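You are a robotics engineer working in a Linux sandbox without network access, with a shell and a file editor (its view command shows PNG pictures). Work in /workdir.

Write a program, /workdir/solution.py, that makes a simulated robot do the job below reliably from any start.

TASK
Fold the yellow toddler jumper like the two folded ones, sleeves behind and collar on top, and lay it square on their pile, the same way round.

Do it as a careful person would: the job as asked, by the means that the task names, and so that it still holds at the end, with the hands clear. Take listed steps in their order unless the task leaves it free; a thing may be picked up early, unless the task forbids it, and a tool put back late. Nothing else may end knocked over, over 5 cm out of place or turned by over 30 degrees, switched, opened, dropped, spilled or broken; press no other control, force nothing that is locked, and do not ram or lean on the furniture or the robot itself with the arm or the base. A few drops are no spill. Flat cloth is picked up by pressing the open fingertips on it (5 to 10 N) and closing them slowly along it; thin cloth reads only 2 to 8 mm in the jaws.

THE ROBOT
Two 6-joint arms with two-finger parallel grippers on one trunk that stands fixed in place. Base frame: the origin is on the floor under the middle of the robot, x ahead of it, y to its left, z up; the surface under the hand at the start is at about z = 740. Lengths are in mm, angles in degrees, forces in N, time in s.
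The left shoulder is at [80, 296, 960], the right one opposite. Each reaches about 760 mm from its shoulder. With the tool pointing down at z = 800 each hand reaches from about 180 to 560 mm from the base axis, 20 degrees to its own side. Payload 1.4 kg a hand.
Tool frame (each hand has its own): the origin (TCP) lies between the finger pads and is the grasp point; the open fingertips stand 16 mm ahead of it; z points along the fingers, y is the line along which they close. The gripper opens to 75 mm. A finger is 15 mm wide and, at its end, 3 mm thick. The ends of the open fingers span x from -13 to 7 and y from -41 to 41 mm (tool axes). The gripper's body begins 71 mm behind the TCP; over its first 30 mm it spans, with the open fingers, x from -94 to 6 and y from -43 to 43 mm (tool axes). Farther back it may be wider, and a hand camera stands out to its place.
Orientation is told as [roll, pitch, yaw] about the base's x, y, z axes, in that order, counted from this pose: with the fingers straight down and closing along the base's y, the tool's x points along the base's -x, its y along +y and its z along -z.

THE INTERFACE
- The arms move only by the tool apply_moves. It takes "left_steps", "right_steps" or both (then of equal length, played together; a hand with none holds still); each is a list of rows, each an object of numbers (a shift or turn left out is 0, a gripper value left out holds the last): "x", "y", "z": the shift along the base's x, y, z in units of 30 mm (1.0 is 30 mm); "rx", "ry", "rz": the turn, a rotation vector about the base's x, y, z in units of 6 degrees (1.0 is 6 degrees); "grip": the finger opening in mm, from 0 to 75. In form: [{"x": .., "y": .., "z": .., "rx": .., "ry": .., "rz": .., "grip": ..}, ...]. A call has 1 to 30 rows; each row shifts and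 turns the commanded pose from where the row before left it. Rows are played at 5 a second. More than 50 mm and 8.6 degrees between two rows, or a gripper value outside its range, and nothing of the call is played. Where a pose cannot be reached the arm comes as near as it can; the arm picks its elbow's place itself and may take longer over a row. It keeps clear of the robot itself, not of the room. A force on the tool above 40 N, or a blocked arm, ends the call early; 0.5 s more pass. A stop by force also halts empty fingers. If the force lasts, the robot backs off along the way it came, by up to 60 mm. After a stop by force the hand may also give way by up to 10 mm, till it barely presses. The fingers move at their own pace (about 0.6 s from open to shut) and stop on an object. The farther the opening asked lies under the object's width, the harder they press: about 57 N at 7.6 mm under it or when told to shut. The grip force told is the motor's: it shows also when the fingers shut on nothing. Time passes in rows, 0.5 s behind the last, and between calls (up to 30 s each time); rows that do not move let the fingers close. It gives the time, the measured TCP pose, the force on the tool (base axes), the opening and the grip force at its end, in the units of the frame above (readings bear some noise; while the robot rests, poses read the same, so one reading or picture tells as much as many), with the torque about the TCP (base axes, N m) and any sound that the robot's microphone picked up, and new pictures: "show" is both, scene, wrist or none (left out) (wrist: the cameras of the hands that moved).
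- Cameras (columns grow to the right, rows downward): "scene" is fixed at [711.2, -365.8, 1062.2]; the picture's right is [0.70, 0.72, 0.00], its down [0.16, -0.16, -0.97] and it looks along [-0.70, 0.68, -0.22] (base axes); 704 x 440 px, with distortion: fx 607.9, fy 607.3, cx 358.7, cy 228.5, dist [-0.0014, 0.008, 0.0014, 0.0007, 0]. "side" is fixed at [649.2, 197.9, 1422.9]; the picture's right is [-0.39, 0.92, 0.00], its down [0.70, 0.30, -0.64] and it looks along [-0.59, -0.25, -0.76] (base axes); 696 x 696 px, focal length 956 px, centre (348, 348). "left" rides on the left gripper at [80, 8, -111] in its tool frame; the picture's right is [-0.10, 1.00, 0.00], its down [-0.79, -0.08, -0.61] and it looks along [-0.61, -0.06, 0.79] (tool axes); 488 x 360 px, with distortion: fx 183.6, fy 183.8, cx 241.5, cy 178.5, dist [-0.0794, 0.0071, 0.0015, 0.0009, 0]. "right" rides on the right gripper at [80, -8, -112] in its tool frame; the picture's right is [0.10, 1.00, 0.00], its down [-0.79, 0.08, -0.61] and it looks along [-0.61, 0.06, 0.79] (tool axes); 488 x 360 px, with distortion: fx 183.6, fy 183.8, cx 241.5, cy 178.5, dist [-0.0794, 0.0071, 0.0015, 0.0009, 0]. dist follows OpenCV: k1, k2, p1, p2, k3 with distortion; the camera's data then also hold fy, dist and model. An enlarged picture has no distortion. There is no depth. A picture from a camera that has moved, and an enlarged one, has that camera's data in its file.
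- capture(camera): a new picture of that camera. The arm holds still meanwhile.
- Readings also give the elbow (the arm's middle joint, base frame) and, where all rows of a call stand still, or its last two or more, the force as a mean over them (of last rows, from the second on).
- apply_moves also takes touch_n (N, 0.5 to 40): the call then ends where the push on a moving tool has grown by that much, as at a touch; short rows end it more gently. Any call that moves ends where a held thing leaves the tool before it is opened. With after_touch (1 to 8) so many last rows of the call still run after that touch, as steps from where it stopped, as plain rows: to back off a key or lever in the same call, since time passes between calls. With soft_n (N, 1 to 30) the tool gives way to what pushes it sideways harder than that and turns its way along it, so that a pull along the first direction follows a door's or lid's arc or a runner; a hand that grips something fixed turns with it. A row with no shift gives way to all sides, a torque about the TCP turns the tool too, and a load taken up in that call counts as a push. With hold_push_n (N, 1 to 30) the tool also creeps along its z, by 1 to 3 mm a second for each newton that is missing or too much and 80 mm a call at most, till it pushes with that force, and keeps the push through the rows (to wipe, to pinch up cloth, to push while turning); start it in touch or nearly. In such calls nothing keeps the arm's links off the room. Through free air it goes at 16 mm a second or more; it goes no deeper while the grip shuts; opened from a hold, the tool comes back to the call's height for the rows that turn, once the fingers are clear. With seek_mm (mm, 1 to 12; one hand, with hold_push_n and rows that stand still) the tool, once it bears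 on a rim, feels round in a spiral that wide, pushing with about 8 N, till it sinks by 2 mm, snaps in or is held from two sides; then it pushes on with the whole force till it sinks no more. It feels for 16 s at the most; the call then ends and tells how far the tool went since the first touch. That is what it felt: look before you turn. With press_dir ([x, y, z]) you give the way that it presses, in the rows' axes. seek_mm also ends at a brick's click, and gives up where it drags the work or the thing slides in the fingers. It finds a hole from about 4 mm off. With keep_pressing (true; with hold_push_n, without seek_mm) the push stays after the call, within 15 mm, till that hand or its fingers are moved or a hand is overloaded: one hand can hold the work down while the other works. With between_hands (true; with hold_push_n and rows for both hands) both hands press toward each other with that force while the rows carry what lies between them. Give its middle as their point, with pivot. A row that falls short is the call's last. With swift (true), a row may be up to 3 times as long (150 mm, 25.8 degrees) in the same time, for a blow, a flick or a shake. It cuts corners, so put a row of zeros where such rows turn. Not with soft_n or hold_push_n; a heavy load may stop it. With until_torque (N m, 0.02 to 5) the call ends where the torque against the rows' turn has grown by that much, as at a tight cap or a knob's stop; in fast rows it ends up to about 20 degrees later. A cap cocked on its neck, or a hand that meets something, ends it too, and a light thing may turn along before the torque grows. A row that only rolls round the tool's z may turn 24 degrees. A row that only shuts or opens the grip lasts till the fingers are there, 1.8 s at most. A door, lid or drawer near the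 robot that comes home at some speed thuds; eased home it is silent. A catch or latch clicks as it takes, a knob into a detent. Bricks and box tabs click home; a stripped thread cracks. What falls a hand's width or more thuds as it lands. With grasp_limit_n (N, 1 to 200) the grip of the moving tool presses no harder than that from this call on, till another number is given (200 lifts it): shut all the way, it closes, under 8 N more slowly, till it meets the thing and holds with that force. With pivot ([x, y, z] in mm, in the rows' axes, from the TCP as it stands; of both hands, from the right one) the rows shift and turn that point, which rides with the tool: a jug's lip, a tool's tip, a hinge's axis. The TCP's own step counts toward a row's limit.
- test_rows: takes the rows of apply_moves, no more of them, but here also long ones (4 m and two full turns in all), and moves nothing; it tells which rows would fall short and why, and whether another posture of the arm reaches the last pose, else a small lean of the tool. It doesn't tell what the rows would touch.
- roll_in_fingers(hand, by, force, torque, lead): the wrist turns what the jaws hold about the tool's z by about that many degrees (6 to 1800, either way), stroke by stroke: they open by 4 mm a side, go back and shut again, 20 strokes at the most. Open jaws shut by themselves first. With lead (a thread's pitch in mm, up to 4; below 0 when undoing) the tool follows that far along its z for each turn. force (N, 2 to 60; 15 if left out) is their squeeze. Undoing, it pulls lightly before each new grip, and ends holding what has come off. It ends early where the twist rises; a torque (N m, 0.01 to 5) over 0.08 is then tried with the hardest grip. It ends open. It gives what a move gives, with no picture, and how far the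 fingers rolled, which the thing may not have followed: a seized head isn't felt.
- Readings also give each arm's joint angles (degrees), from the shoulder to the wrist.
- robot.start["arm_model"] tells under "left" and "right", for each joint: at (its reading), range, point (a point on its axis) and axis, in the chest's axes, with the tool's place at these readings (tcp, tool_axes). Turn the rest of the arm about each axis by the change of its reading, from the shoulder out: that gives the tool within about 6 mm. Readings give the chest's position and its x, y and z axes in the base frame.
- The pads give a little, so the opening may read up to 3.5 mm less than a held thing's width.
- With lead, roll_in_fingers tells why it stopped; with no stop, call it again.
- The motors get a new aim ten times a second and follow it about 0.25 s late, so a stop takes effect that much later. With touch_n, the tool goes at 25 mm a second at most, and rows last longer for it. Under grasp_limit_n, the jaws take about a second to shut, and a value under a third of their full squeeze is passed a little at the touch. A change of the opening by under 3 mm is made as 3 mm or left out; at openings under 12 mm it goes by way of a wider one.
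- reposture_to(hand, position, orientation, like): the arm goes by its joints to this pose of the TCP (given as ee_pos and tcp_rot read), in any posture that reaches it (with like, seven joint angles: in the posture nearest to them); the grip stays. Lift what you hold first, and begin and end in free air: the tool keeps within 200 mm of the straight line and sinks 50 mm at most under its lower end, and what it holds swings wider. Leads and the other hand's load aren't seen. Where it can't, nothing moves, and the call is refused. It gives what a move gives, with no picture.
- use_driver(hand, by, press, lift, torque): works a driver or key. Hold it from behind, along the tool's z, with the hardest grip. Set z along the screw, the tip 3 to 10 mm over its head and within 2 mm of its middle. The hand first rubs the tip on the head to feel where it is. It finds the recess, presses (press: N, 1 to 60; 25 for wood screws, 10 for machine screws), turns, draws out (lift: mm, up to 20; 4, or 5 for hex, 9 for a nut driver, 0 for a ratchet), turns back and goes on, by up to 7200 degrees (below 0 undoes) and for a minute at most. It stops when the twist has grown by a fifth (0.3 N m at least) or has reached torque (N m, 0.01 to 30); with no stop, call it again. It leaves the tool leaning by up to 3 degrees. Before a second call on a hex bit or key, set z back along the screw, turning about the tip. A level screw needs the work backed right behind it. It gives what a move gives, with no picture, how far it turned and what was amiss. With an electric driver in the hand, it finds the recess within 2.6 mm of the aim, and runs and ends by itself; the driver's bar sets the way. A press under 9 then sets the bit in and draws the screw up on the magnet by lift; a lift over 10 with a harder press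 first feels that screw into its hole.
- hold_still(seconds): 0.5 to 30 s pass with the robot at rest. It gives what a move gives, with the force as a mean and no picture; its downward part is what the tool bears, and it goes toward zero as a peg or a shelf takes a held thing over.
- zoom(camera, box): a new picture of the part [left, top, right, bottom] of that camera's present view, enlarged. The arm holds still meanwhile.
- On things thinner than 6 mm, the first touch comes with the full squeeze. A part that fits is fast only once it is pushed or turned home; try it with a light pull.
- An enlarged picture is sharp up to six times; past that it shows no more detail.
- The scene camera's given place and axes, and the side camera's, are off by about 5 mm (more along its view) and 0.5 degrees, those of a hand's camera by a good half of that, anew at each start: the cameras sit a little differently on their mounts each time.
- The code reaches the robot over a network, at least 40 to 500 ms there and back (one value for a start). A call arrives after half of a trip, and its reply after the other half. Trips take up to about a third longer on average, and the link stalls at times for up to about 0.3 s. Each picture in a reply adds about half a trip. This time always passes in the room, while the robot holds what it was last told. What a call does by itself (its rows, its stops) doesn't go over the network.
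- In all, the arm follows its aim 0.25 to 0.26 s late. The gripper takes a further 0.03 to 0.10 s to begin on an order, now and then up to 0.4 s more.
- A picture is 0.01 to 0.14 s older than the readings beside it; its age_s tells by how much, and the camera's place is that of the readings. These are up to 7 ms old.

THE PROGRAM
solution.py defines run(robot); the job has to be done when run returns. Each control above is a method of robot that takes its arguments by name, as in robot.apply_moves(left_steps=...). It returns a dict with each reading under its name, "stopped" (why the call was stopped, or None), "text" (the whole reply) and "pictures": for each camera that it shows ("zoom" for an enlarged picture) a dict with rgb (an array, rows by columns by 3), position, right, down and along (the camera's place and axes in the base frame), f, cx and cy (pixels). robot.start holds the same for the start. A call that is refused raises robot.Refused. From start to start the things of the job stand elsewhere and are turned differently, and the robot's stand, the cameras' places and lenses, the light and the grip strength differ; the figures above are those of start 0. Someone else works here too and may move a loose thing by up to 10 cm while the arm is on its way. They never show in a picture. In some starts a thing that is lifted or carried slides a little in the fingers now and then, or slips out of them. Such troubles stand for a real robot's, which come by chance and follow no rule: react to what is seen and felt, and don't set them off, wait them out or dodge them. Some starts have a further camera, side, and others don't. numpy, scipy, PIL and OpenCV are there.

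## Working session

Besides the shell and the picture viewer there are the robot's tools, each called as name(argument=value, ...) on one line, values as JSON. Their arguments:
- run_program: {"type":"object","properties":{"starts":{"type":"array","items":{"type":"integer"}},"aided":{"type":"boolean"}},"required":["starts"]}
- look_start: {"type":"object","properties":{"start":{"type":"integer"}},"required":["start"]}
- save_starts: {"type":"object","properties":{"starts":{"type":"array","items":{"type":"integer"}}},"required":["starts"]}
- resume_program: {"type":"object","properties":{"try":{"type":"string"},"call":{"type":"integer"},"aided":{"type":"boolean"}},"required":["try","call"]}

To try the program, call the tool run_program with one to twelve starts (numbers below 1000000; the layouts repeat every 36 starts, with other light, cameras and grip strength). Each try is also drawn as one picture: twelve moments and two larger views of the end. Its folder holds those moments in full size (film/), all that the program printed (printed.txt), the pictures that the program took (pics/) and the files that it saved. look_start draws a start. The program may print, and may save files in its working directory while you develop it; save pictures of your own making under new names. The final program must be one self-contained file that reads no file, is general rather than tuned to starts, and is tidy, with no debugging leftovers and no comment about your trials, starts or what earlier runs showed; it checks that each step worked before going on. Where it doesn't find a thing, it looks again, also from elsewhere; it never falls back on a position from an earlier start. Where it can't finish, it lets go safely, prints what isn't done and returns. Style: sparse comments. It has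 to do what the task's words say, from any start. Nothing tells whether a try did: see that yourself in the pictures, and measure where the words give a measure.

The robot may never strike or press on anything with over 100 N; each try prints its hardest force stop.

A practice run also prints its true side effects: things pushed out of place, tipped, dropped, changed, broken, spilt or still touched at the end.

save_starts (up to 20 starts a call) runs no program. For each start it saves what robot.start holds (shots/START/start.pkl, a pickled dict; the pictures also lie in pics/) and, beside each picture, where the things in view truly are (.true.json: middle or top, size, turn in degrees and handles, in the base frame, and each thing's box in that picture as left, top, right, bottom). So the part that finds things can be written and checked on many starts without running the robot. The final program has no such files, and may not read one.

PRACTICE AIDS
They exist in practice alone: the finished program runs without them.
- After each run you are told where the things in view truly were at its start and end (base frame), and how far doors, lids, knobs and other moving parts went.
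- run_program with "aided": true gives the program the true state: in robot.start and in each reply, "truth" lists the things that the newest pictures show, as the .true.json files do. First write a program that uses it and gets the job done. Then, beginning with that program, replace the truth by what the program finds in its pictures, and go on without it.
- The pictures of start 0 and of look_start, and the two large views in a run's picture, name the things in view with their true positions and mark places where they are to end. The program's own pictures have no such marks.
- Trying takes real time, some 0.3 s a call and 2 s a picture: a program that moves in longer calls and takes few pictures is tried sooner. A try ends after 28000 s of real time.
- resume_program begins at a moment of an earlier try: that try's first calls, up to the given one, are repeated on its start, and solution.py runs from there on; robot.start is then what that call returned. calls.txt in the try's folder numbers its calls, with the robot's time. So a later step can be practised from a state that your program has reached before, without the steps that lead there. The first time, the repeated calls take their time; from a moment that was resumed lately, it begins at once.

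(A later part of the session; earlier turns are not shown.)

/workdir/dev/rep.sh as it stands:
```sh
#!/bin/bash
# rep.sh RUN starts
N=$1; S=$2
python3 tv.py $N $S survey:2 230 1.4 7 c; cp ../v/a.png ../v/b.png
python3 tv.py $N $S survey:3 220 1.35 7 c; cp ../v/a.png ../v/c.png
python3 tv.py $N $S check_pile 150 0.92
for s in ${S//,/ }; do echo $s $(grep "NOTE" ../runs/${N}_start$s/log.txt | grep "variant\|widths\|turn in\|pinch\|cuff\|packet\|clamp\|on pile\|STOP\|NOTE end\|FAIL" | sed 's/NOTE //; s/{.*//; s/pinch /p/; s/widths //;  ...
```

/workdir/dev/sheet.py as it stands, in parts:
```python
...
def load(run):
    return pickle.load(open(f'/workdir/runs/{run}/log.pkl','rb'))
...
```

run_program(starts=[130,131,132,133,134,136,137,138,140,141,142,143], aided=true)

```text
start 130: the program ran to its end; ended at 241 s after 97 calls; force stops 0; side effects: none; picture: runs/033_start130/film.png
truly, at the start (base frame, mm): yellow toddler jumper middle [413.0, -50.0, 742.0], its own corners (two of the hem, then the upper outer ends) [[312.0, 303.0, 746.0], [312.0, -403.0, 746.0], [555.0, -215.0, 741.0], [555.0, 114.0, 741.0]], the middle of its top edge [596.0, -50.0, 742.0], 100% lying open; folded toddler jumper middle [352.0, -554.0, 778.0], turned -89.0 degrees; folded toddler jumper middle [346.0, -547.0, 753.0], turned -91.0 degrees
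truly, at the end (base frame, mm): yellow toddler jumper middle [327.0, -557.0, 804.0], its own corners (two of the hem, then the upper outer ends) [[362.0, -530.0, 796.0], [382.0, -589.0, 800.0], [385.0, -597.0, 803.0], [396.0, -509.0, 799.0]], the middle of its top edge [429.0, -559.0, 798.0], 23% lying open; folded toddler jumper middle [352.0, -554.0, 778.0], turned -89.0 degrees; folded toddler jumper middle [346.0, -547.0, 753.0], turned -91.0 degrees; green muslin middle [408.0, -851.0, 758.0], its own corners [[396.0, -854.0, 741.0], [370.0, -932.0, 741.0], [476.0, -905.0, 741.0], [507.0, -773.0, 741.0]], 29% lying open
The jumper lies folded on the pile.

start 131: the program ran to its end; ended at 224 s after 97 calls; force stops 0; side effects: none; picture: runs/033_start131/film.png
truly, at the start (base frame, mm): yellow toddler jumper middle [363.0, -50.0, 742.0], its own corners (two of the hem, then the upper outer ends) [[262.0, 303.0, 746.0], [262.0, -403.0, 746.0], [505.0, -214.0, 741.0], [505.0, 114.0, 741.0]], the middle of its top edge [546.0, -50.0, 742.0], 100% lying open; folded toddler jumper middle [302.0, -554.0, 778.0], turned -89.0 degrees; folded toddler jumper middle [296.0, -547.0, 753.0], turned -91.0 degrees
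truly, at the end (base frame, mm): yellow toddler jumper middle [285.0, -549.0, 803.0], its own corners (two of the hem, then the upper outer ends) [[324.0, -511.0, 797.0], [322.0, -598.0, 799.0], [371.0, -604.0, 803.0], [358.0, -498.0, 799.0]], the middle of its top edge [393.0, -547.0, 791.0], 24% lying open; folded toddler jumper middle [302.0, -554.0, 778.0], turned -89.0 degrees; folded toddler jumper middle [296.0, -547.0, 753.0], turned -91.0 degrees; green muslin middle [358.0, -851.0, 758.0], its own corners [[346.0, -854.0, 741.0], [320.0, -932.0, 741.0], [426.0, -905.0, 741.0], [457.0, -773.0, 741.0]], 29% lying open
The jumper lies folded on the pile.

start 132: the program ran to its end; ended at 255 s after 116 calls; force stops 0; side effects: none; picture: runs/033_start132/film.png
truly, at the start (base frame, mm): yellow toddler jumper middle [413.0, 0.0, 742.0], its own corners (two of the hem, then the upper outer ends) [[312.0, 353.0, 746.0], [312.0, -353.0, 746.0], [555.0, -165.0, 741.0], [555.0, 164.0, 741.0]], the middle of its top edge [596.0, 0.0, 742.0], 100% lying open
truly, at the end (base frame, mm): yellow toddler jumper middle [338.0, -496.0, 803.0], its own corners (two of the hem, then the upper outer ends) [[340.0, -422.0, 807.0], [345.0, -568.0, 800.0], [428.0, -547.0, 799.0], [422.0, -450.0, 799.0]], the middle of its top edge [446.0, -477.0, 787.0], 25% lying open; folded toddler jumper middle [352.0, -504.0, 778.0], turned -89.0 degrees; folded toddler jumper middle [346.0, -497.0, 753.0], turned -91.0 degrees; green muslin middle [408.0, -801.0, 758.0], its own corners [[396.0, -804.0, 741.0], [370.0, -882.0, 741.0], [476.0, -855.0, 741.0], [507.0, -723.0, 741.0]], 29% lying open
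The jumper lies folded on the pile.

start 133: the program ran to its end; ended at 263 s after 109 calls; force stops 0; side effects: none; picture: runs/033_start133/film.png
truly, at the start (base frame, mm): yellow toddler jumper middle [363.0, -100.0, 742.0], its own corners (two of the hem, then the upper outer ends) [[262.0, 253.0, 746.0], [262.0, -453.0, 746.0], [505.0, -264.0, 741.0], [505.0, 64.0, 741.0]], the middle of its top edge [546.0, -100.0, 742.0], 100% lying open; folded toddler jumper middle [302.0, -604.0, 778.0], turned -89.0 degrees; folded toddler jumper middle [296.0, -597.0, 753.0], turned -91.0 degrees
truly, at the end (base frame, mm): yellow toddler jumper middle [282.0, -608.0, 804.0], its own corners (two of the hem, then the upper outer ends) [[321.0, -538.0, 804.0], [276.0, -678.0, 805.0], [363.0, -662.0, 803.0], [343.0, -585.0, 796.0]], the middle of its top edge [379.0, -612.0, 808.0], 23% lying open; folded toddler jumper middle [296.0, -597.0, 753.0], turned -91.0 degrees; green muslin middle [358.0, -901.0, 758.0], its own corners [[346.0, -904.0, 741.0], [320.0, -982.0, 741.0], [426.0, -955.0, 741.0], [457.0, -823.0, 741.0]], 29% lying open
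The jumper lies folded on the pile.

start 134: the program ran to its end; ended at 268 s after 108 calls; force stops 0; side effects: none; picture: runs/033_start134/film.png
truly, at the start (base frame, mm): yellow toddler jumper middle [463.0, -50.0, 742.0], its own corners (two of the hem, then the upper outer ends) [[362.0, 303.0, 746.0], [362.0, -403.0, 746.0], [605.0, -215.0, 741.0], [605.0, 114.0, 741.0]], the middle of its top edge [646.0, -50.0, 742.0], 100% lying open
truly, at the end (base frame, mm): yellow toddler jumper middle [379.0, -558.0, 804.0], its own corners (two of the hem, then the upper outer ends) [[384.0, -463.0, 796.0], [401.0, -610.0, 801.0], [451.0, -603.0, 799.0], [444.0, -518.0, 798.0]], the middle of its top edge [480.0, -564.0, 798.0], 22% lying open; folded toddler jumper middle [402.0, -554.0, 778.0], turned -89.0 degrees; folded toddler jumper middle [396.0, -547.0, 753.0], turned -91.0 degrees; green muslin middle [458.0, -851.0, 758.0], its own corners [[446.0, -854.0, 741.0], [420.0, -932.0, 741.0], [526.0, -905.0, 741.0], [557.0, -773.0, 741.0]], 29% lying open
The jumper lies folded on the pile.

start 136: the program ran to its end; ended at 330 s after 124 calls; force stops 0; side effects: none; picture: runs/033_start136/film.png
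truly, at the start (base frame, mm): yellow toddler jumper middle [463.0, 50.0, 742.0], its own corners (two of the hem, then the upper outer ends) [[362.0, 403.0, 746.0], [362.0, -303.0, 746.0], [605.0, -115.0, 741.0], [605.0, 214.0, 741.0]], the middle of its top edge [646.0, 50.0, 742.0], 100% lying open; folded toddler jumper middle [402.0, -454.0, 778.0], turned -89.0 degrees; folded toddler jumper middle [396.0, -447.0, 753.0], turned -91.0 degrees
truly, at the end (base frame, mm): yellow toddler jumper middle [384.0, -451.0, 802.0], its own corners (two of the hem, then the upper outer ends) [[391.0, -418.0, 796.0], [438.0, -511.0, 800.0], [467.0, -493.0, 804.0], [460.0, -363.0, 801.0]], the middle of its top edge [496.0, -438.0, 790.0], 27% lying open; folded toddler jumper middle [402.0, -454.0, 778.0], turned -89.0 degrees; folded toddler jumper middle [396.0, -447.0, 753.0], turned -91.0 degrees; green muslin middle [458.0, -751.0, 758.0], its own corners [[446.0, -754.0, 741.0], [420.0, -832.0, 741.0], [526.0, -805.0, 741.0], [557.0, -673.0, 741.0]], 29% lying open
Gave up: laying it square on the pile did not work. Not done: laying it square on the pile

start 137: the program ran to its end; ended at 264 s after 122 calls; force stops 0; side effects: none; picture: runs/033_start137/film.png
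truly, at the start (base frame, mm): yellow toddler jumper middle [413.0, -50.0, 742.0], its own corners (two of the hem, then the upper outer ends) [[312.0, 303.0, 746.0], [312.0, -403.0, 746.0], [555.0, -215.0, 741.0], [555.0, 114.0, 741.0]], the middle of its top edge [596.0, -50.0, 742.0], 100% lying open; folded toddler jumper middle [352.0, -554.0, 778.0], turned -89.0 degrees; folded toddler jumper middle [346.0, -547.0, 753.0], turned -91.0 degrees
truly, at the end (base frame, mm): yellow toddler jumper middle [337.0, -550.0, 803.0], its own corners (two of the hem, then the upper outer ends) [[376.0, -479.0, 805.0], [377.0, -570.0, 799.0], [416.0, -605.0, 803.0], [414.0, -504.0, 801.0]], the middle of its top edge [444.0, -560.0, 791.0], 24% lying open; folded toddler jumper middle [352.0, -554.0, 778.0], turned -89.0 degrees; folded toddler jumper middle [346.0, -547.0, 753.0], turned -91.0 degrees; green muslin middle [408.0, -851.0, 758.0], its own corners [[396.0, -854.0, 741.0], [370.0, -932.0, 741.0], [476.0, -905.0, 741.0], [507.0, -773.0, 741.0]], 29% lying open
clamp_fold was cut short: the fingers did not shut evenly on the fold
The jumper lies folded on the pile.

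start 138: the program ran to its end; ended at 268 s after 111 calls; force stops 0; side effects: none; picture: runs/033_start138/film.png
truly, at the start (base frame, mm): yellow toddler jumper middle [363.0, -50.0, 742.0], its own corners (two of the hem, then the upper outer ends) [[262.0, 303.0, 746.0], [262.0, -403.0, 746.0], [505.0, -214.0, 741.0], [505.0, 114.0, 741.0]], the middle of its top edge [546.0, -50.0, 742.0], 100% lying open; folded toddler jumper middle [302.0, -554.0, 778.0], turned -89.0 degrees; folded toddler jumper middle [296.0, -547.0, 753.0], turned -91.0 degrees
truly, at the end (base frame, mm): yellow toddler jumper middle [284.0, -551.0, 803.0], its own corners (two of the hem, then the upper outer ends) [[264.0, -455.0, 805.0], [268.0, -639.0, 808.0], [373.0, -598.0, 796.0], [364.0, -499.0, 798.0]], the middle of its top edge [397.0, -544.0, 787.0], 25% lying open; folded toddler jumper middle [302.0, -554.0, 778.0], turned -89.0 degrees; folded toddler jumper middle [296.0, -547.0, 753.0], turned -91.0 degrees; green muslin middle [358.0, -851.0, 758.0], its own corners [[346.0, -854.0, 741.0], [320.0, -932.0, 741.0], [426.0, -905.0, 741.0], [457.0, -773.0, 741.0]], 29% lying open
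clamp_fold was cut short: the fingers did not shut evenly on the fold
The jumper lies folded on the pile.

start 140: the program ran to its end; ended at 288 s after 134 calls; force stops 1, the hardest at 40 N; side effects: none; picture: runs/033_start140/film.png
truly, at the start (base frame, mm): yellow toddler jumper middle [463.0, 50.0, 742.0], its own corners (two of the hem, then the upper outer ends) [[362.0, 403.0, 746.0], [362.0, -303.0, 746.0], [605.0, -115.0, 741.0], [605.0, 214.0, 741.0]], the middle of its top edge [646.0, 50.0, 742.0], 100% lying open; folded toddler jumper middle [402.0, -454.0, 778.0], turned -89.0 degrees; folded toddler jumper middle [396.0, -447.0, 753.0], turned -91.0 degrees
truly, at the end (base frame, mm): yellow toddler jumper middle [386.0, -451.0, 803.0], its own corners (two of the hem, then the upper outer ends) [[412.0, -418.0, 796.0], [427.0, -529.0, 808.0], [451.0, -507.0, 799.0], [461.0, -366.0, 803.0]], the middle of its top edge [489.0, -452.0, 798.0], 25% lying open; folded toddler jumper middle [402.0, -454.0, 778.0], turned -89.0 degrees; folded toddler jumper middle [396.0, -447.0, 753.0], turned -91.0 degrees; green muslin middle [458.0, -751.0, 758.0], its own corners [[446.0, -754.0, 741.0], [420.0, -832.0, 741.0], [526.0, -805.0, 741.0], [557.0, -673.0, 741.0]], 29% lying open
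fold_in_half was cut short: stopped in row 5 (left hand): the force on the tool passed its limit at 40 N (the readings are from after the stop); the commanded pose is now the measured one
clamp_fold was cut short: the fingers did not shut evenly on the fold
The jumper lies folded on the pile.

start 141: the program ran to its end; ended at 238 s after 97 calls; force stops 0; side effects: none; picture: runs/033_start141/film.png
truly, at the start (base frame, mm): yellow toddler jumper middle [413.0, -50.0, 742.0], its own corners (two of the hem, then the upper outer ends) [[312.0, 303.0, 746.0], [312.0, -403.0, 746.0], [555.0, -215.0, 741.0], [555.0, 114.0, 741.0]], the middle of its top edge [596.0, -50.0, 742.0], 100% lying open; folded toddler jumper middle [352.0, -554.0, 778.0], turned -89.0 degrees; folded toddler jumper middle [346.0, -547.0, 753.0], turned -91.0 degrees
truly, at the end (base frame, mm): yellow toddler jumper middle [338.0, -550.0, 804.0], its own corners (two of the hem, then the upper outer ends) [[385.0, -535.0, 798.0], [320.0, -630.0, 809.0], [424.0, -586.0, 798.0], [407.0, -498.0, 797.0]], the middle of its top edge [438.0, -566.0, 794.0], 23% lying open; folded toddler jumper middle [352.0, -554.0, 778.0], turned -89.0 degrees; folded toddler jumper middle [346.0, -547.0, 753.0], turned -91.0 degrees; green muslin middle [408.0, -851.0, 758.0], its own corners [[396.0, -854.0, 741.0], [370.0, -932.0, 741.0], [476.0, -905.0, 741.0], [507.0, -773.0, 741.0]], 29% lying open
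The jumper lies folded on the pile.

start 142: the program ran to its end; ended at 219 s after 97 calls; force stops 0; side effects: none; picture: runs/033_start142/film.png
truly, at the start (base frame, mm): yellow toddler jumper middle [363.0, -50.0, 742.0], its own corners (two of the hem, then the upper outer ends) [[262.0, 303.0, 746.0], [262.0, -403.0, 746.0], [505.0, -214.0, 741.0], [505.0, 114.0, 741.0]], the middle of its top edge [546.0, -50.0, 742.0], 100% lying open; folded toddler jumper middle [302.0, -554.0, 778.0], turned -89.0 degrees; folded toddler jumper middle [296.0, -547.0, 753.0], turned -91.0 degrees
truly, at the end (base frame, mm): yellow toddler jumper middle [280.0, -553.0, 803.0], its own corners (two of the hem, then the upper outer ends) [[244.0, -458.0, 802.0], [323.0, -588.0, 796.0], [356.0, -597.0, 803.0], [350.0, -494.0, 800.0]], the middle of its top edge [384.0, -558.0, 801.0], 24% lying open; folded toddler jumper middle [302.0, -554.0, 778.0], turned -89.0 degrees; folded toddler jumper middle [296.0, -547.0, 753.0], turned -91.0 degrees; green muslin middle [358.0, -851.0, 758.0], its own corners [[346.0, -854.0, 741.0], [320.0, -932.0, 741.0], [426.0, -905.0, 741.0], [457.0, -773.0, 741.0]], 29% lying open
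The jumper lies folded on the pile.

start 143: the program ran to its end; ended at 244 s after 111 calls; force stops 0; side effects: none; picture: runs/033_start143/film.png
truly, at the start (base frame, mm): yellow toddler jumper middle [363.0, -50.0, 742.0], its own corners (two of the hem, then the upper outer ends) [[262.0, 303.0, 746.0], [262.0, -403.0, 746.0], [505.0, -214.0, 741.0], [505.0, 114.0, 741.0]], the middle of its top edge [546.0, -50.0, 742.0], 100% lying open; folded toddler jumper middle [302.0, -554.0, 778.0], turned -89.0 degrees; folded toddler jumper middle [296.0, -547.0, 753.0], turned -91.0 degrees
truly, at the end (base frame, mm): yellow toddler jumper middle [285.0, -548.0, 805.0], its own corners (two of the hem, then the upper outer ends) [[307.0, -476.0, 804.0], [287.0, -630.0, 807.0], [362.0, -595.0, 801.0], [357.0, -506.0, 800.0]], the middle of its top edge [382.0, -541.0, 799.0], 23% lying open; folded toddler jumper middle [302.0, -554.0, 778.0], turned -89.0 degrees; folded toddler jumper middle [296.0, -547.0, 753.0], turned -91.0 degrees; green muslin middle [358.0, -851.0, 758.0], its own corners [[346.0, -854.0, 741.0], [320.0, -932.0, 741.0], [426.0, -905.0, 741.0], [457.0, -773.0, 741.0]], 29% lying open
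clamp_fold was cut short: the fingers did not shut evenly on the fold
The jumper lies folded on the pile.
```

```bash
cd /workdir/dev; ./rep.sh 033 130,131,132,133,134,136,137,138,140,141,142,143 | cut -c1-700; cat t41.py
```

```text
130 p0 [3.4,3.7];p0 [2.2,2.2];[[165,188,207,210,186,167,132],[158,179,190,198,179,164,119]];left [180. 213. 166. -29.];p0 [3.7];right [180. 197. 166. -13.];p0 [4.3];[[96,84,82,86,89,94,97],[87,86,86,85,87,89,89]];p0 [1.9,2.8];packet [541. 27.] yaw 13.3 size 175 x 190 out 9;clamp 8.7;on pile [ 343. -556.] yaw 3.3 size 171 x 186 out 9 off [-7. -2.];
131 p0 [3.4,3.6];p0 [2.5,2.5];[[156,172,183,181,160,149,118],[156,181,197,196,179,169,133]];left [180. 187. 166. -3.];p0 [4.5];right [180. 201. 166. -17.];p0 [3.4];[[87,79,75,77,76,77,77],[92,92,91,93,96,98,99]];p0 [3.4,3.9];packet [541. 19.] yaw 11.8 size 173 x 188 out 9;clamp 9.0;on pile [ 298. -556.] yaw 1.8 size 175 x 181 out 11 off [0. 1.];
132 p0 [3.4,3.4];p0 [2.1,2.6];[[161,173,188,180,167,155,121],[161,176,179,197,182,168,127]];left [165. 188. 151. -4.];p0 [3.9];right [180. 190. 166. -6.];p0 [3.9];[[82,75,72,78,98,73,71],[95,96,94,93,106,96,97]];cuff left [ 29. 228. 107.];p0 [3.6];cuff right [ 17. 242. 114.];p0 [4.4];[[83,75,72,74,75,73,72],[96,96,97,96,96,99,100]];p0 [1.8,4.2];packet [556. 15.] yaw 14.1 size 184 x 185 out 7;clamp 8.6;on pile [ 351. -503.] yaw 5.5 size 176 x 186 out 8 off [3. 2.];
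133 p0 [3.7,3.5];p0 [2.3,2.5];[[150,181,199,213,200,180,171],[166,184,199,204,180,163,132]];left [180. 206. 166. -22.];p0 [3.9];right [180. 205. 166. -21.];p0 [3.5];[[90,84,78,83,106,97,102],[87,85,84,83,83,86,86]];cuff left [ 19. 240. 112.];p0 [3.0];[[90,83,77,83,87,96,102],[88,85,85,84,84,87,87]];p0 [2.1,3.0];packet [539. 27.] yaw 16.2 size 176 x 186 out 8;clamp 9.2;on pile [ 295. -613.] yaw 1.2 size 172 x 181 out 6 off [-3. -7.];
134 p0 [3.5,3.5];p0 [2.2,2.6];[[155,177,193,208,189,177,120],[169,182,192,187,169,156,132]];left [180. 203. 166. -19.];p0 [3.8];right [180. 195. 166. -11.];p0 [3.2];[[95,86,80,82,94,85,86],[81,81,79,80,80,83,87]];cuff left [ 11. 255. 95.];p0 [4.2];[[104,98,85,82,80,79,88],[69,77,79,82,82,86,87]];p0 [2.2,2.6];packet [544. 19.] yaw 11.6 size 170 x 177 out 18;clamp 9.0;on pile [ 391. -555.] yaw 1.1 size 171 x 178 out 8 off [-4. -2.];
136 p0 [3.6,3.6];p0 [2.0,2.0];[[169,172,197,188,169,132,131],[155,172,180,193,177,161,117]];left [160. 197. 146. -13.];p0 [3.0];right [180. 188. 166. -4.];p0 [4.6];[[89,83,83,87,89,95,96],[97,95,91,91,106,110,98]];cuff right [ 12. 318. 114.];p0 [2.6];[[92,90,89,92,92,95,97],[94,95,95,94,98,90,91]];cuff right [ 11. 280. 104.];p0 [5.0];[[89,87,87,90,91,93,95],[97,99,97,95,96,108,84]];p0 [2.3,2.6];packet [562. 46.] yaw 19.2 size 181 x 213 out 11;clamp 8.6;on pile [ 395. -448.] yaw 6.8 size 178 x 203 out 10 off [-0. 5.];
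137 p0 [3.4,3.2];p0 [2.7,2.7];[[145,168,184,196,180,166,153],[164,182,201,204,182,162,131]];left [180. 191. 166. -7.];p0 [4.2];right [180. 205. 166. -21.];p0 [4.2];[[89,86,84,86,105,93,84],[93,90,85,87,87,88,88]];cuff left [ 23. 278. 114.];p0 [2.9];[[90,86,84,86,87,83,82],[93,90,86,87,86,88,88]];p0 [3.6,2.7];packet [538. 29.] yaw 10.3 size 173 x 186 out 10;STOP clamp_fold Stopped('the fingers did not shut evenly on the fold');packet [539. 26.] yaw 10.4 size 175 x 186 out 8;clamp 8.4;on pile [ 348. -551.] yaw 0.6 size 175 x 186 out 9 off [-0. 0.];
138 p0 [3.4,3.7];p0 [1.9,2.2];[[157,188,210,223,212,194,119],[164,181,202,197,180,167,133]];left [180. 217. 166. -33.];p0 [4.3];right [180. 204. 166. -20.];p0 [4.7];[[88,81,80,85,90,92,95],[89,88,87,88,88,92,93]];p0 [1.9,4.0];packet [553. 23.] yaw 12.5 size 177 x 192 out 9;STOP clamp_fold Stopped('the fingers did not shut evenly on the fold');packet [556. 21.] yaw 12.0 size 177 x 192 out 9;clamp 8.1;on pile [ 306. -547.] yaw 1.8 size 175 x 187 out 6 off [1. 5.];
140 p0 [3.5,3.5];p0 [2.6,2.6];[[169,176,196,187,168,140,132],[146,177,191,199,190,172,159]];left [165. 196. 151. -12.];p0 [2.6];right [180. 195. 166. -11.];p0 [3.2];[[99,94,89,92,92,98,99],[85,86,85,91,118,86,87]];cuff right [ 36. 238. 127.];p0 [3.5];[[95,94,88,91,93,98,100],[87,87,87,86,85,88,88]];STOP pStopped('stopped in row 5 (left hand): the force on the tool passed its limit at 40 N (the readings are from a;p0 [2.9,3.8];packet [538. 23.] yaw 12.9 size 172 x 195 out 10;STOP clamp_fold Stopped('the fingers did not shut evenly on the fold');packet [539. 22.] yaw 13.7 size 172 x 194 out 11;clamp 7.4;on pile [ 396. -451.] yaw 2.3 size 174 x 196 out 14 off [0. 4.];
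141 p0 [3.1,3.4];p0 [2.0,2.7];[[155,174,187,199,175,159,122],[166,187,204,208,184,169,129]];left [180. 197. 166. -13.];p0 [4.1];right [180. 207. 166. -23.];p0 [4.1];[[94,88,85,87,87,92,94],[85,83,83,84,84,87,86]];p0 [1.7,2.7];packet [541. 28.] yaw 14.8 size 174 x 191 out 10;clamp 8.2;on pile [ 348. -549.] yaw 1.8 size 171 x 179 out 7 off [1. 4.];
142 p0 [3.6,3.4];p0 [2.2,2.1];[[153,176,196,195,180,168,120],[165,189,207,211,188,170,132]];left [180. 202. 166. -18.];p0 [3.6];right [180. 210. 166. -26.];p0 [4.2];[[93,90,86,87,95,90,93],[87,87,87,88,89,89,90]];p0 [2.1,3.6];packet [536. 27.] yaw 11.8 size 173 x 196 out 11;clamp 9.0;on pile [ 296. -558.] yaw 1.0 size 171 x 191 out 10 off [-3. 0.];
143 p0 [3.4,3.7];p0 [2.8,2.5];[[159,179,199,207,186,172,119],[155,189,204,208,185,165,131]];left [180. 205. 166. -21.];p0 [3.4];right [180. 206. 166. -22.];p0 [3.7];[[89,82,77,79,80,84,85],[85,86,88,89,90,92,93]];p0 [3.1,3.4];packet [534. 20.] yaw 11.3 size 167 x 186 out 8;STOP clamp_fold Stopped('the fingers did not shut evenly on the fold');packet [535. 18.] yaw 11.0 size 168 x 186 out 8;clamp 7.1;on pile [ 290. -551.] yaw 0.8 size 168 x 180 out 9 off [-1. 3.];
import sys,re,numpy as np
from sheet import load
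n=sys.argv[1]
for s in sys.argv[2].split(','):
    st,log=load(f'{n}_start{s}'); y=p=None
    for t,r,e in log:
        for th in r.get('truth') or []:
            if th['name'].startswith('yellow'): y=th
            if th['name'].startswith('folded') and th['centre'][2]>770: p=th
    if s==sys.argv[2].split(',')[0] and len(sys.argv)>3: print(y,p)
    c=np.array(y['corners'])[:,:2]-p['centre'][:2]; e=[c[1]-c[0],c[2]-c[1]]; e.sort(key=lambda v:abs(v[1]))
    print(s,'size %.0f x %.0f'%tuple(np.linalg.norm(v) for v in e),'yaw %.0f'%np.degrees(np.arctan(e[0][1]/e[0][0])),'mid',c.mean(0).round(),'x %.0f..%.0f y %.0f..%.0f'%(c[:,0].min(),c[:,0].max(),c[:,1].min(),c[:,1].max()),'top',y['top_z'],'neck',(np.array(y['neck'][:2])-p['centre'][:2]))
```

View /workdir/v/a.png

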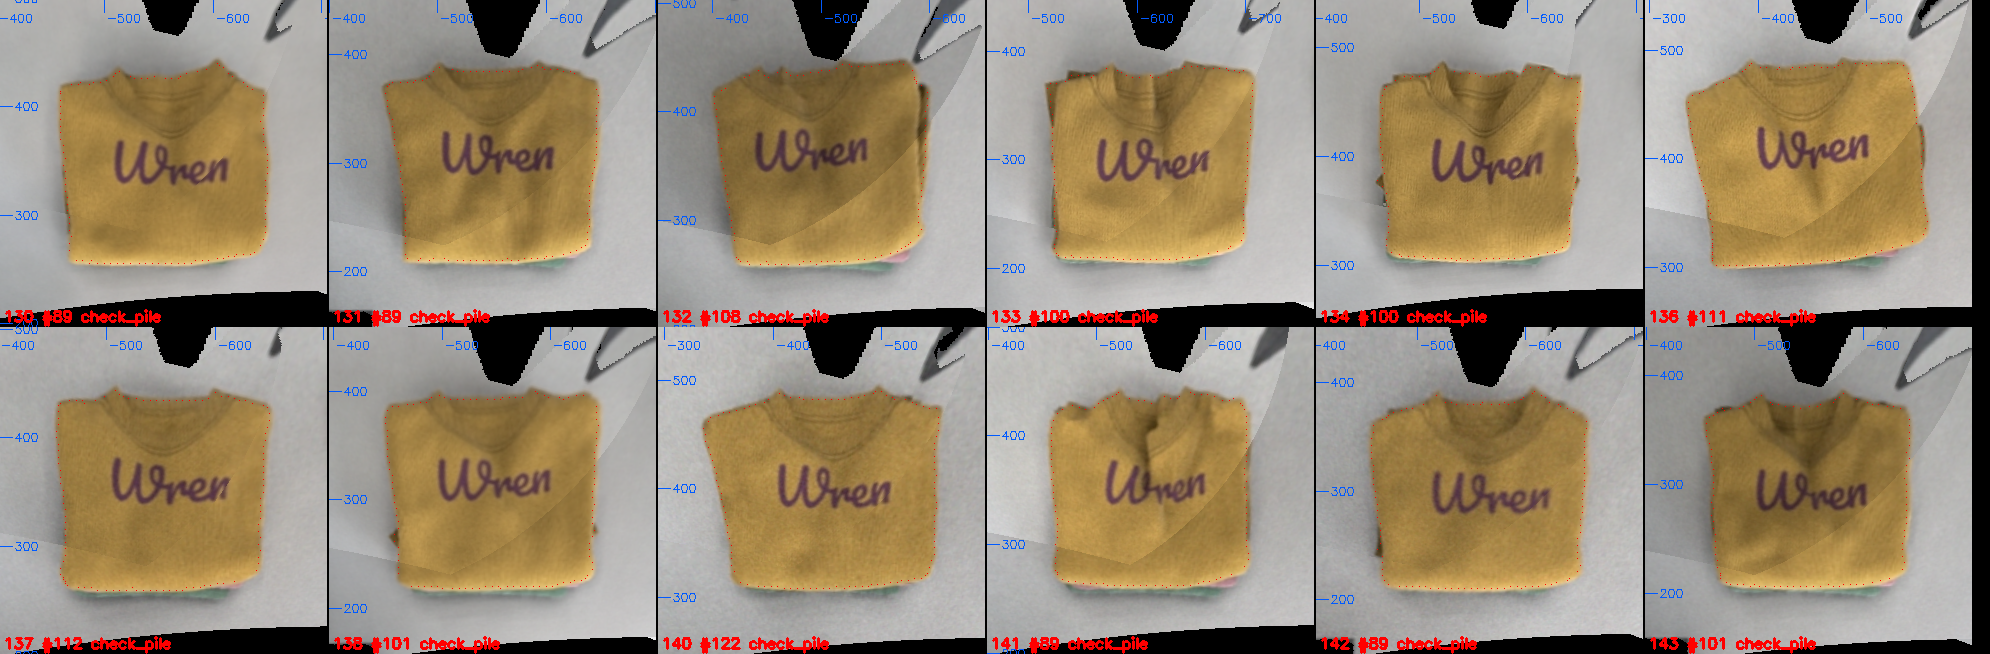

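View /workdir/v/c.png

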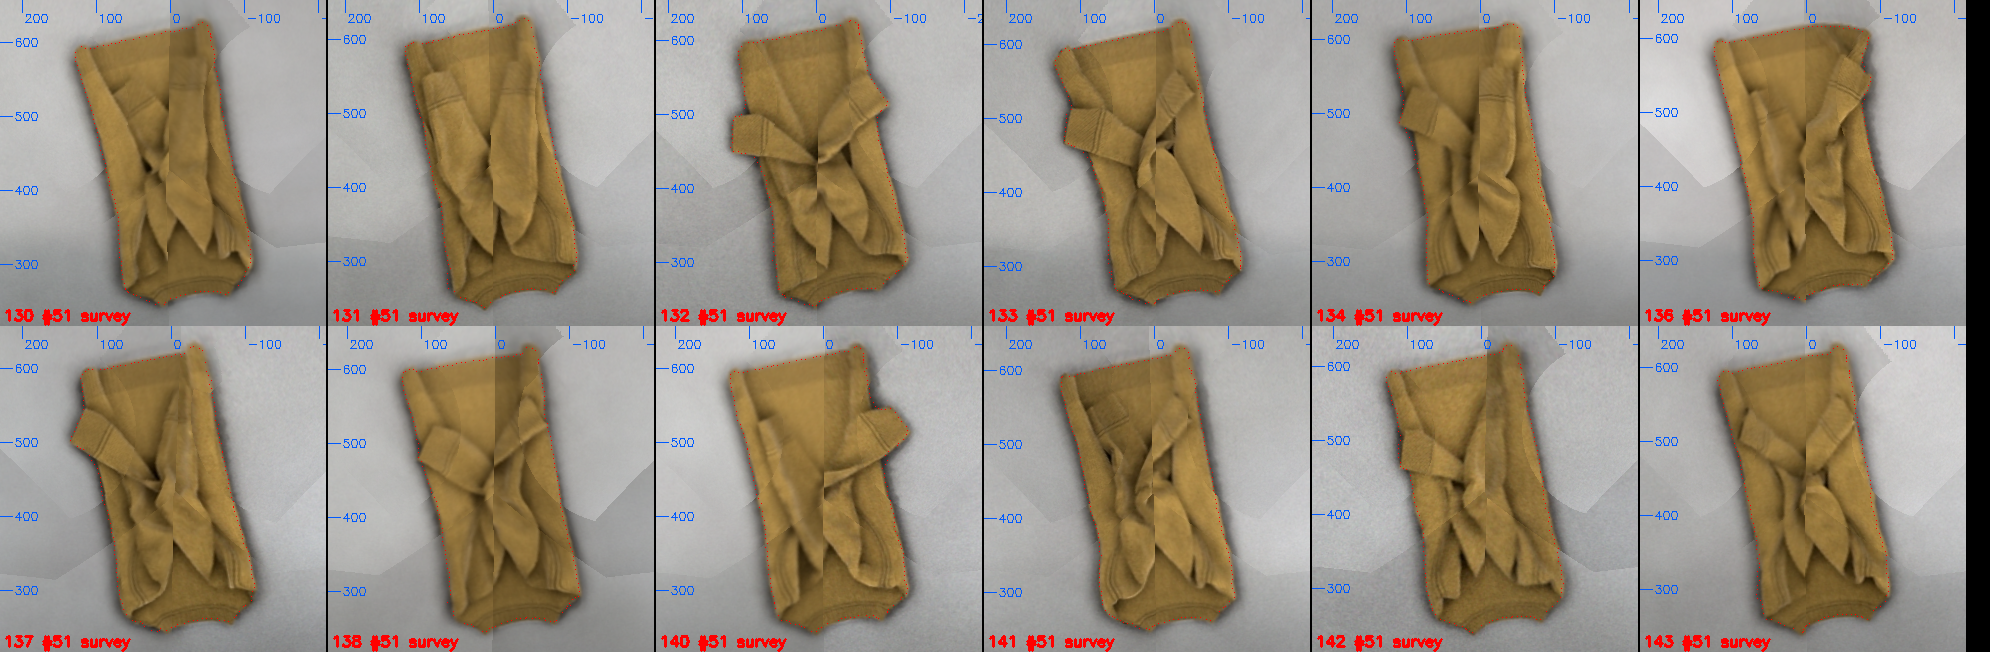

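View /workdir/v/b.png

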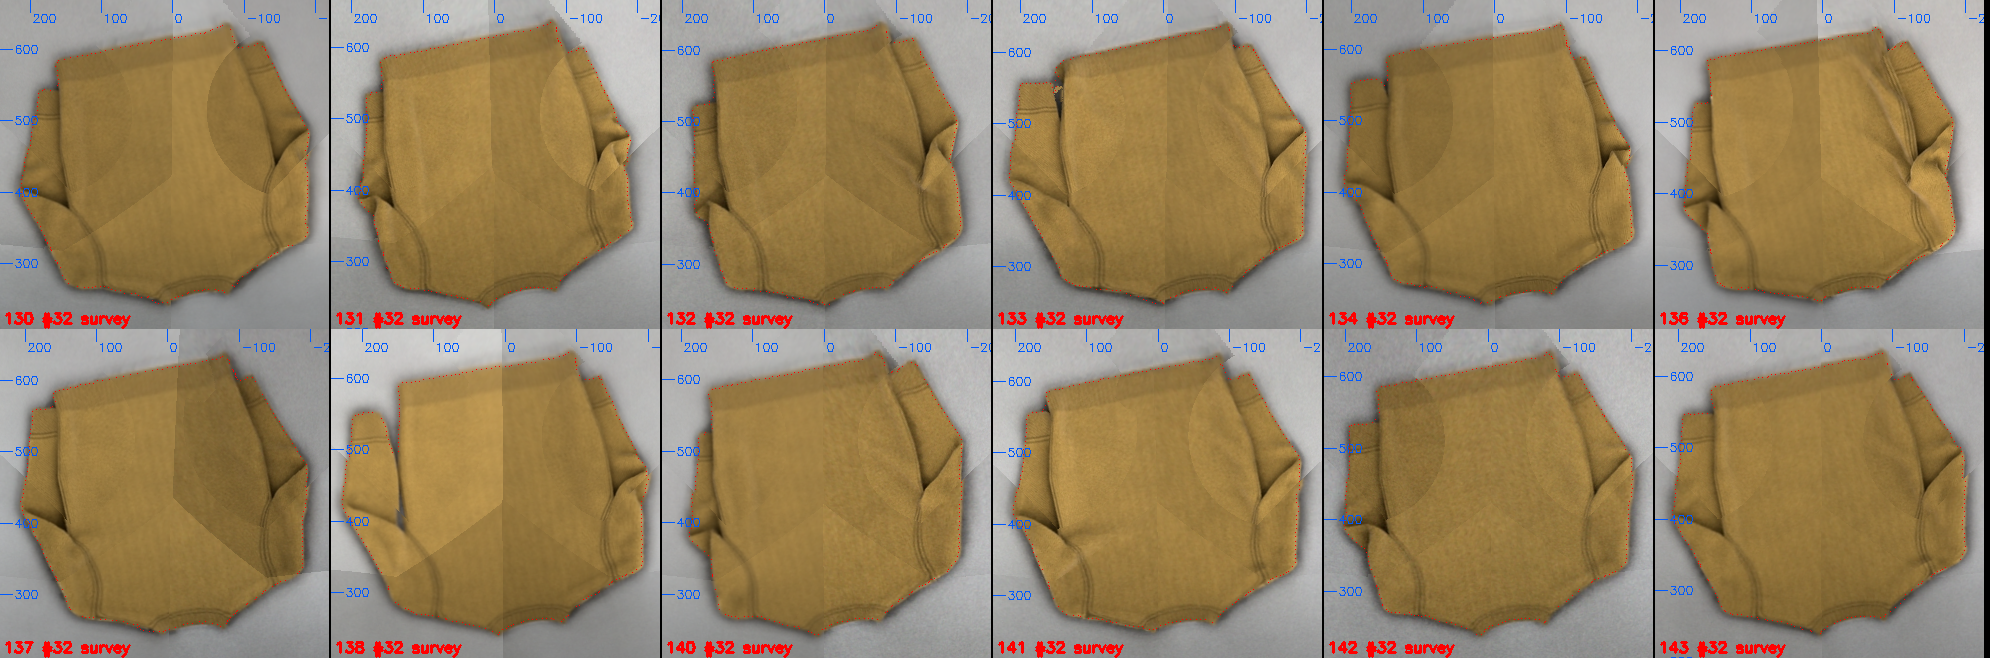

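```bash
cd /workdir/dev; python3 t41.py 033 130,131,132,133,134,136,137,138,140,141,142,143; ls ../runs/033_start136 ../runs/033_start136/film; cat ../runs/033_start136/log.txt | grep -v "^    |" | sed -n '1,400p' | grep -n "NOTE\|turn_over" | cut -c1-200 | head -50
```

```text
130 size 151 x 188 yaw -3 mid [-13.   0.] x -94..66 y -94..94 top 825.0 neck [77. -5.]
131 size 155 x 203 yaw -4 mid [-7.  5.] x -92..74 y -95..108 top 825.0 neck [91.  7.]
132 size 162 x 183 yaw 3 mid [ 2. 10.] x -89..91 y -82..108 top 827.0 neck [94. 27.]
133 size 153 x 194 yaw -4 mid [-4. -4.] x -89..75 y -101..93 top 825.0 neck [77. -8.]
134 size 157 x 170 yaw -4 mid [-6. -5.] x -90..79 y -94..79 top 825.0 neck [ 78. -10.]
136 size 145 x 217 yaw 0 mid [-10.   6.] x -98..70 y -96..122 top 821.0 neck [94. 16.]
137 size 153 x 198 yaw -7 mid [-3. -2.] x -88..79 y -104..94 top 821.0 neck [92. -6.]
138 size 155 x 191 yaw -3 mid [-0.  6.] x -80..82 y -91..100 top 822.0 neck [95. 10.]
140 size 166 x 206 yaw 0 mid [-6.  9.] x -88..84 y -86..120 top 824.0 neck [87.  2.]
141 size 154 x 179 yaw -0 mid [1. 5.] x -78..80 y -84..95 top 825.0 neck [ 86. -12.]
142 size 162 x 185 yaw 2 mid [-6.  4.] x -88..82 y -90..101 top 825.0 neck [82. -4.]
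143 size 161 x 170 yaw 1 mid [1. 7.] x -83..84 y -81..93 top 829.0 neck [80. 13.]
../runs/033_start136:
calls.txt
film
film.png
log.pkl
log.txt
pics
printed.txt
solution.py

../runs/033_start136/film:
00_0s.png
01_22s.png
02_49s.png
03_66s.png
04_92s.png
05_112s.png
06_145s.png
07_174s.png
08_210s.png
09_249s.png
10_293s.png
11_330s.png
31:NOTE jumper [648.7  48.  179.9] [array([-0.2, -0. , -0.1,  0.5, -0.8,  1.5]), array([-0.1, -0.2,  0.6,  1.2,  0.2,  0.9])]
47:NOTE pinch 0 [3.6, 3.6]
69:NOTE widths [[147, 177, 203, 219, 217, 205, 201], [142, 180, 204, 220, 218, 204, 196]]
70:#21 turn_over/take/approach/look apply_moves t=69.3 real 315 
73:#22 turn_over/take/pinch apply_moves t=70.8 real 316 
76:#23 turn_over/take/pinch apply_moves t=73.0 real 324 
79:#24 turn_over/take/pinch apply_moves t=76.0 real 351 
82:#25 turn_over/take/pinch apply_moves t=77.7 real 367 
85:NOTE pinch 0 [2.0, 2.0]
86:#26 turn_over apply_moves t=82.3 real 421 
89:#27 turn_over apply_moves t=86.3 real 464 
92:#28 turn_over apply_moves t=92.3 real 536 
95:#29 turn_over apply_moves t=94.4 real 562 
98:#30 turn_over apply_moves t=95.5 real 576 
101:#31 turn_over apply_moves t=97.8 real 591 
116:NOTE widths [[169, 172, 197, 188, 169, 132, 131], [155, 172, 180, 193, 177, 161, 117]]
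117:NOTE turn in left [160. 197. 146. -13.]
129:NOTE pinch 0 [3.0]
136:NOTE turn in right [180. 188. 166.  -4.]
148:NOTE pinch 0 [4.6]
167:NOTE widths [[89, 83, 83, 87, 89, 95, 96], [97, 95, 91, 91, 106, 110, 98]]
168:NOTE cuff right [ 12. 318. 114.]
180:NOTE pinch 0 [2.6]
199:NOTE widths [[92, 90, 89, 92, 92, 95, 97], [94, 95, 95, 94, 98, 90, 91]]
200:NOTE cuff right [ 11. 280. 104.]
212:NOTE pinch 0 [5.0]
231:NOTE widths [[89, 87, 87, 90, 91, 93, 95], [97, 99, 97, 95, 96, 108, 84]]
232:NOTE strip middle [453.   5.] yaw 20.5 size 353 x 187 out 17
251:NOTE pinch 0 [2.3, 2.6]
279:NOTE pile middle [ 395. -454.] yaw 0.7 size 170 x 170 out 2
280:NOTE packet middle [562.  46.] yaw 19.2 size 181 x 213 out 11
293:NOTE clamp 8.6
337:NOTE on pile middle [ 395. -448.] yaw 6.8 size 178 x 203 out 10 off [-0.  5.]
```

View /workdir/runs/033_start136/film.png

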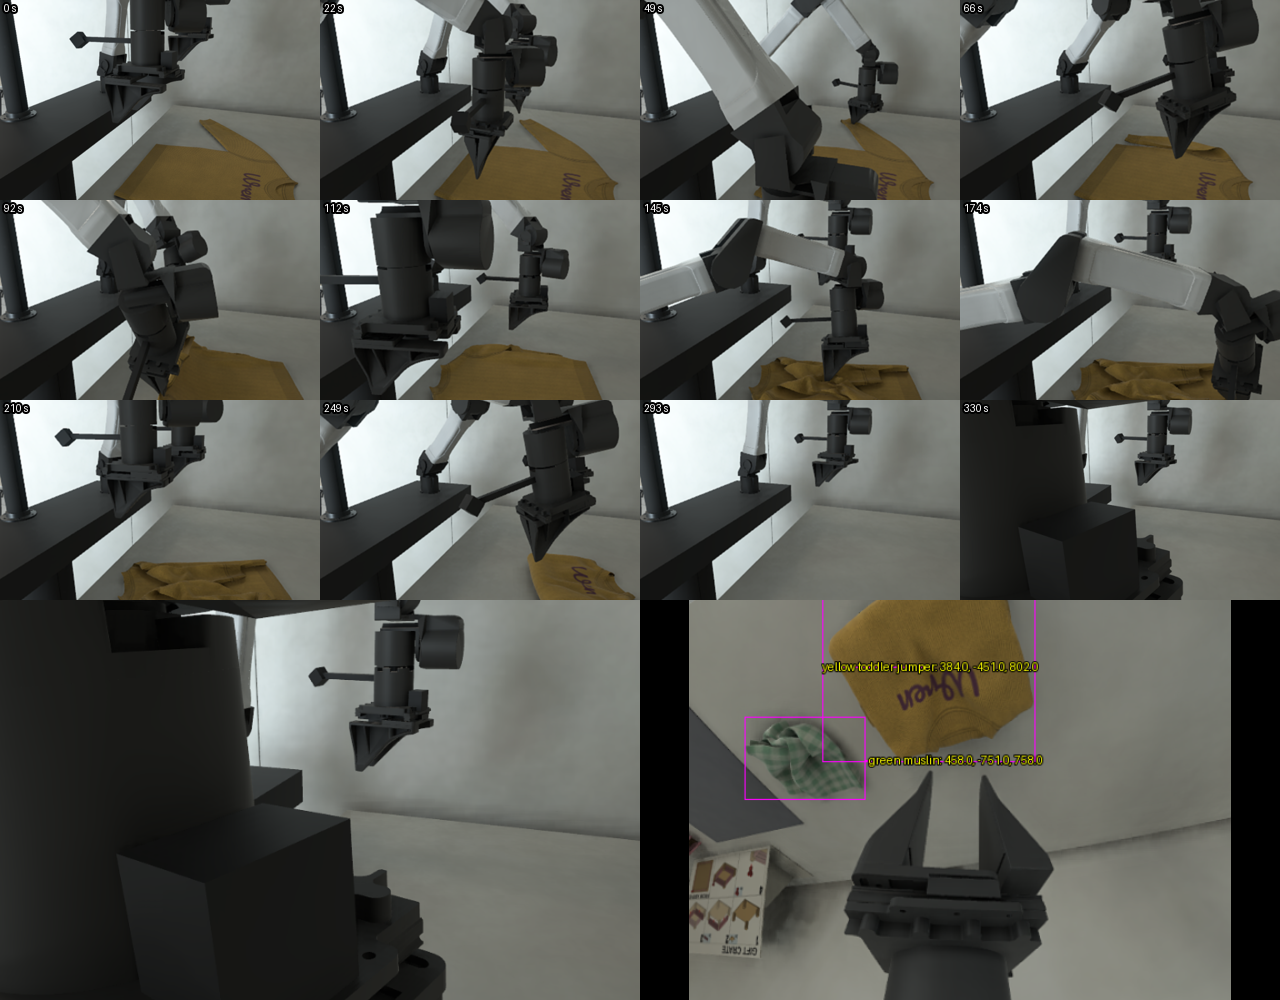

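```bash
cd /workdir/dev; python3 t41.py 033 130 1; for n in 031; do python3 t41.py 031 108,109,110,111,112,113,114,120,128,135,139,171; done; python3 - <<'E'
from sheet import load
st,log=load('033_start130')
print(st['truth'])
E
```

```text
{'name': 'yellow toddler jumper', 'centre': [327.0, -557.0, 804.0], 'corners': [[264.0, -639.0, 811.0], [415.0, -648.0, 804.0], [418.0, -460.0, 802.0], [258.0, -467.0, 811.0]], 'top_z': 825.0, 'own_corners': [[362.0, -530.0, 796.0], [382.0, -589.0, 800.0], [385.0, -597.0, 803.0], [396.0, -509.0, 799.0]], 'lies_open': 0.23, 'neck': [429.0, -559.0, 798.0]} {'name': 'folded toddler jumper', 'centre': [352.0, -554.0, 778.0], 'size': [184.0, 183.0, 26.0], 'yaw': -89.0, 'tilt': 0, 'foot_top_z': [766.0, 791.0]}
130 size 151 x 188 yaw -3 mid [-13.   0.] x -94..66 y -94..94 top 825.0 neck [77. -5.]
108 size 165 x 187 yaw 1 mid [-3.  0.] x -83..82 y -96..90 top 831.0 neck [ 83. -14.]
109 size 158 x 179 yaw -3 mid [-2.  4.] x -82..77 y -90..98 top 827.0 neck [86. -5.]
110 size 154 x 190 yaw -2 mid [-1.  2.] x -85..81 y -93..97 top 831.0 neck [84. -5.]
111 size 169 x 200 yaw -0 mid [-6.  8.] x -89..88 y -87..111 top 830.0 neck [89.  1.]
112 size 159 x 185 yaw -4 mid [-6. -2.] x -86..73 y -101..96 top 833.0 neck [78. -7.]
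113 size 155 x 180 yaw -7 mid [1. 8.] x -78..84 y -86..94 top 829.0 neck [91. -3.]
114 size 150 x 197 yaw -3 mid [2. 0.] x -83..84 y -98..99 top 825.0 neck [ 83. -18.]
120 size 153 x 180 yaw -3 mid [-5. 10.] x -85..80 y -81..99 top 834.0 neck [87.  1.]
128 size 157 x 187 yaw -5 mid [-1.  4.] x -83..79 y -92..95 top 825.0 neck [91. -4.]
135 size 158 x 188 yaw 1 mid [0. 5.] x -77..82 y -89..99 top 830.0 neck [91. -2.]
139 size 142 x 188 yaw -1 mid [-4.  4.] x -86..74 y -88..100 top 826.0 neck [89. 10.]
171 size 146 x 215 yaw 11 mid [-8.  8.] x -84..72 y -94..121 top 828.0 neck [90. -7.]
[{'name': 'yellow toddler jumper', 'centre': [413.0, -50.0, 742.0], 'corners': [[312.0, -404.0, 742.0], [498.0, -297.0, 741.0], [498.0, 197.0, 741.0], [312.0, 304.0, 742.0]], 'top_z': 750.0, 'own_corners': [[312.0, 303.0, 746.0], [312.0, -403.0, 746.0], [555.0, -215.0, 741.0], [555.0, 114.0, 741.0]], 'lies_open': 1.0, 'neck': [596.0, -50.0, 742.0]}, {'name': 'folded toddler jumper', 'centre': [352.0, -554.0, 778.0], 'size': [184.0, 183.0, 26.0], 'yaw': -89.0, 'tilt': 0, 'foot_top_z': [766.0, 791.0]}, {'name': 'folded toddler jumper', 'centre': [346.0, -547.0, 753.0], 'size': [184.0, 183.0, 26.0], 'yaw': -91.0, 'tilt': 0, 'foot_top_z': [739.0, 767.0]}]
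```

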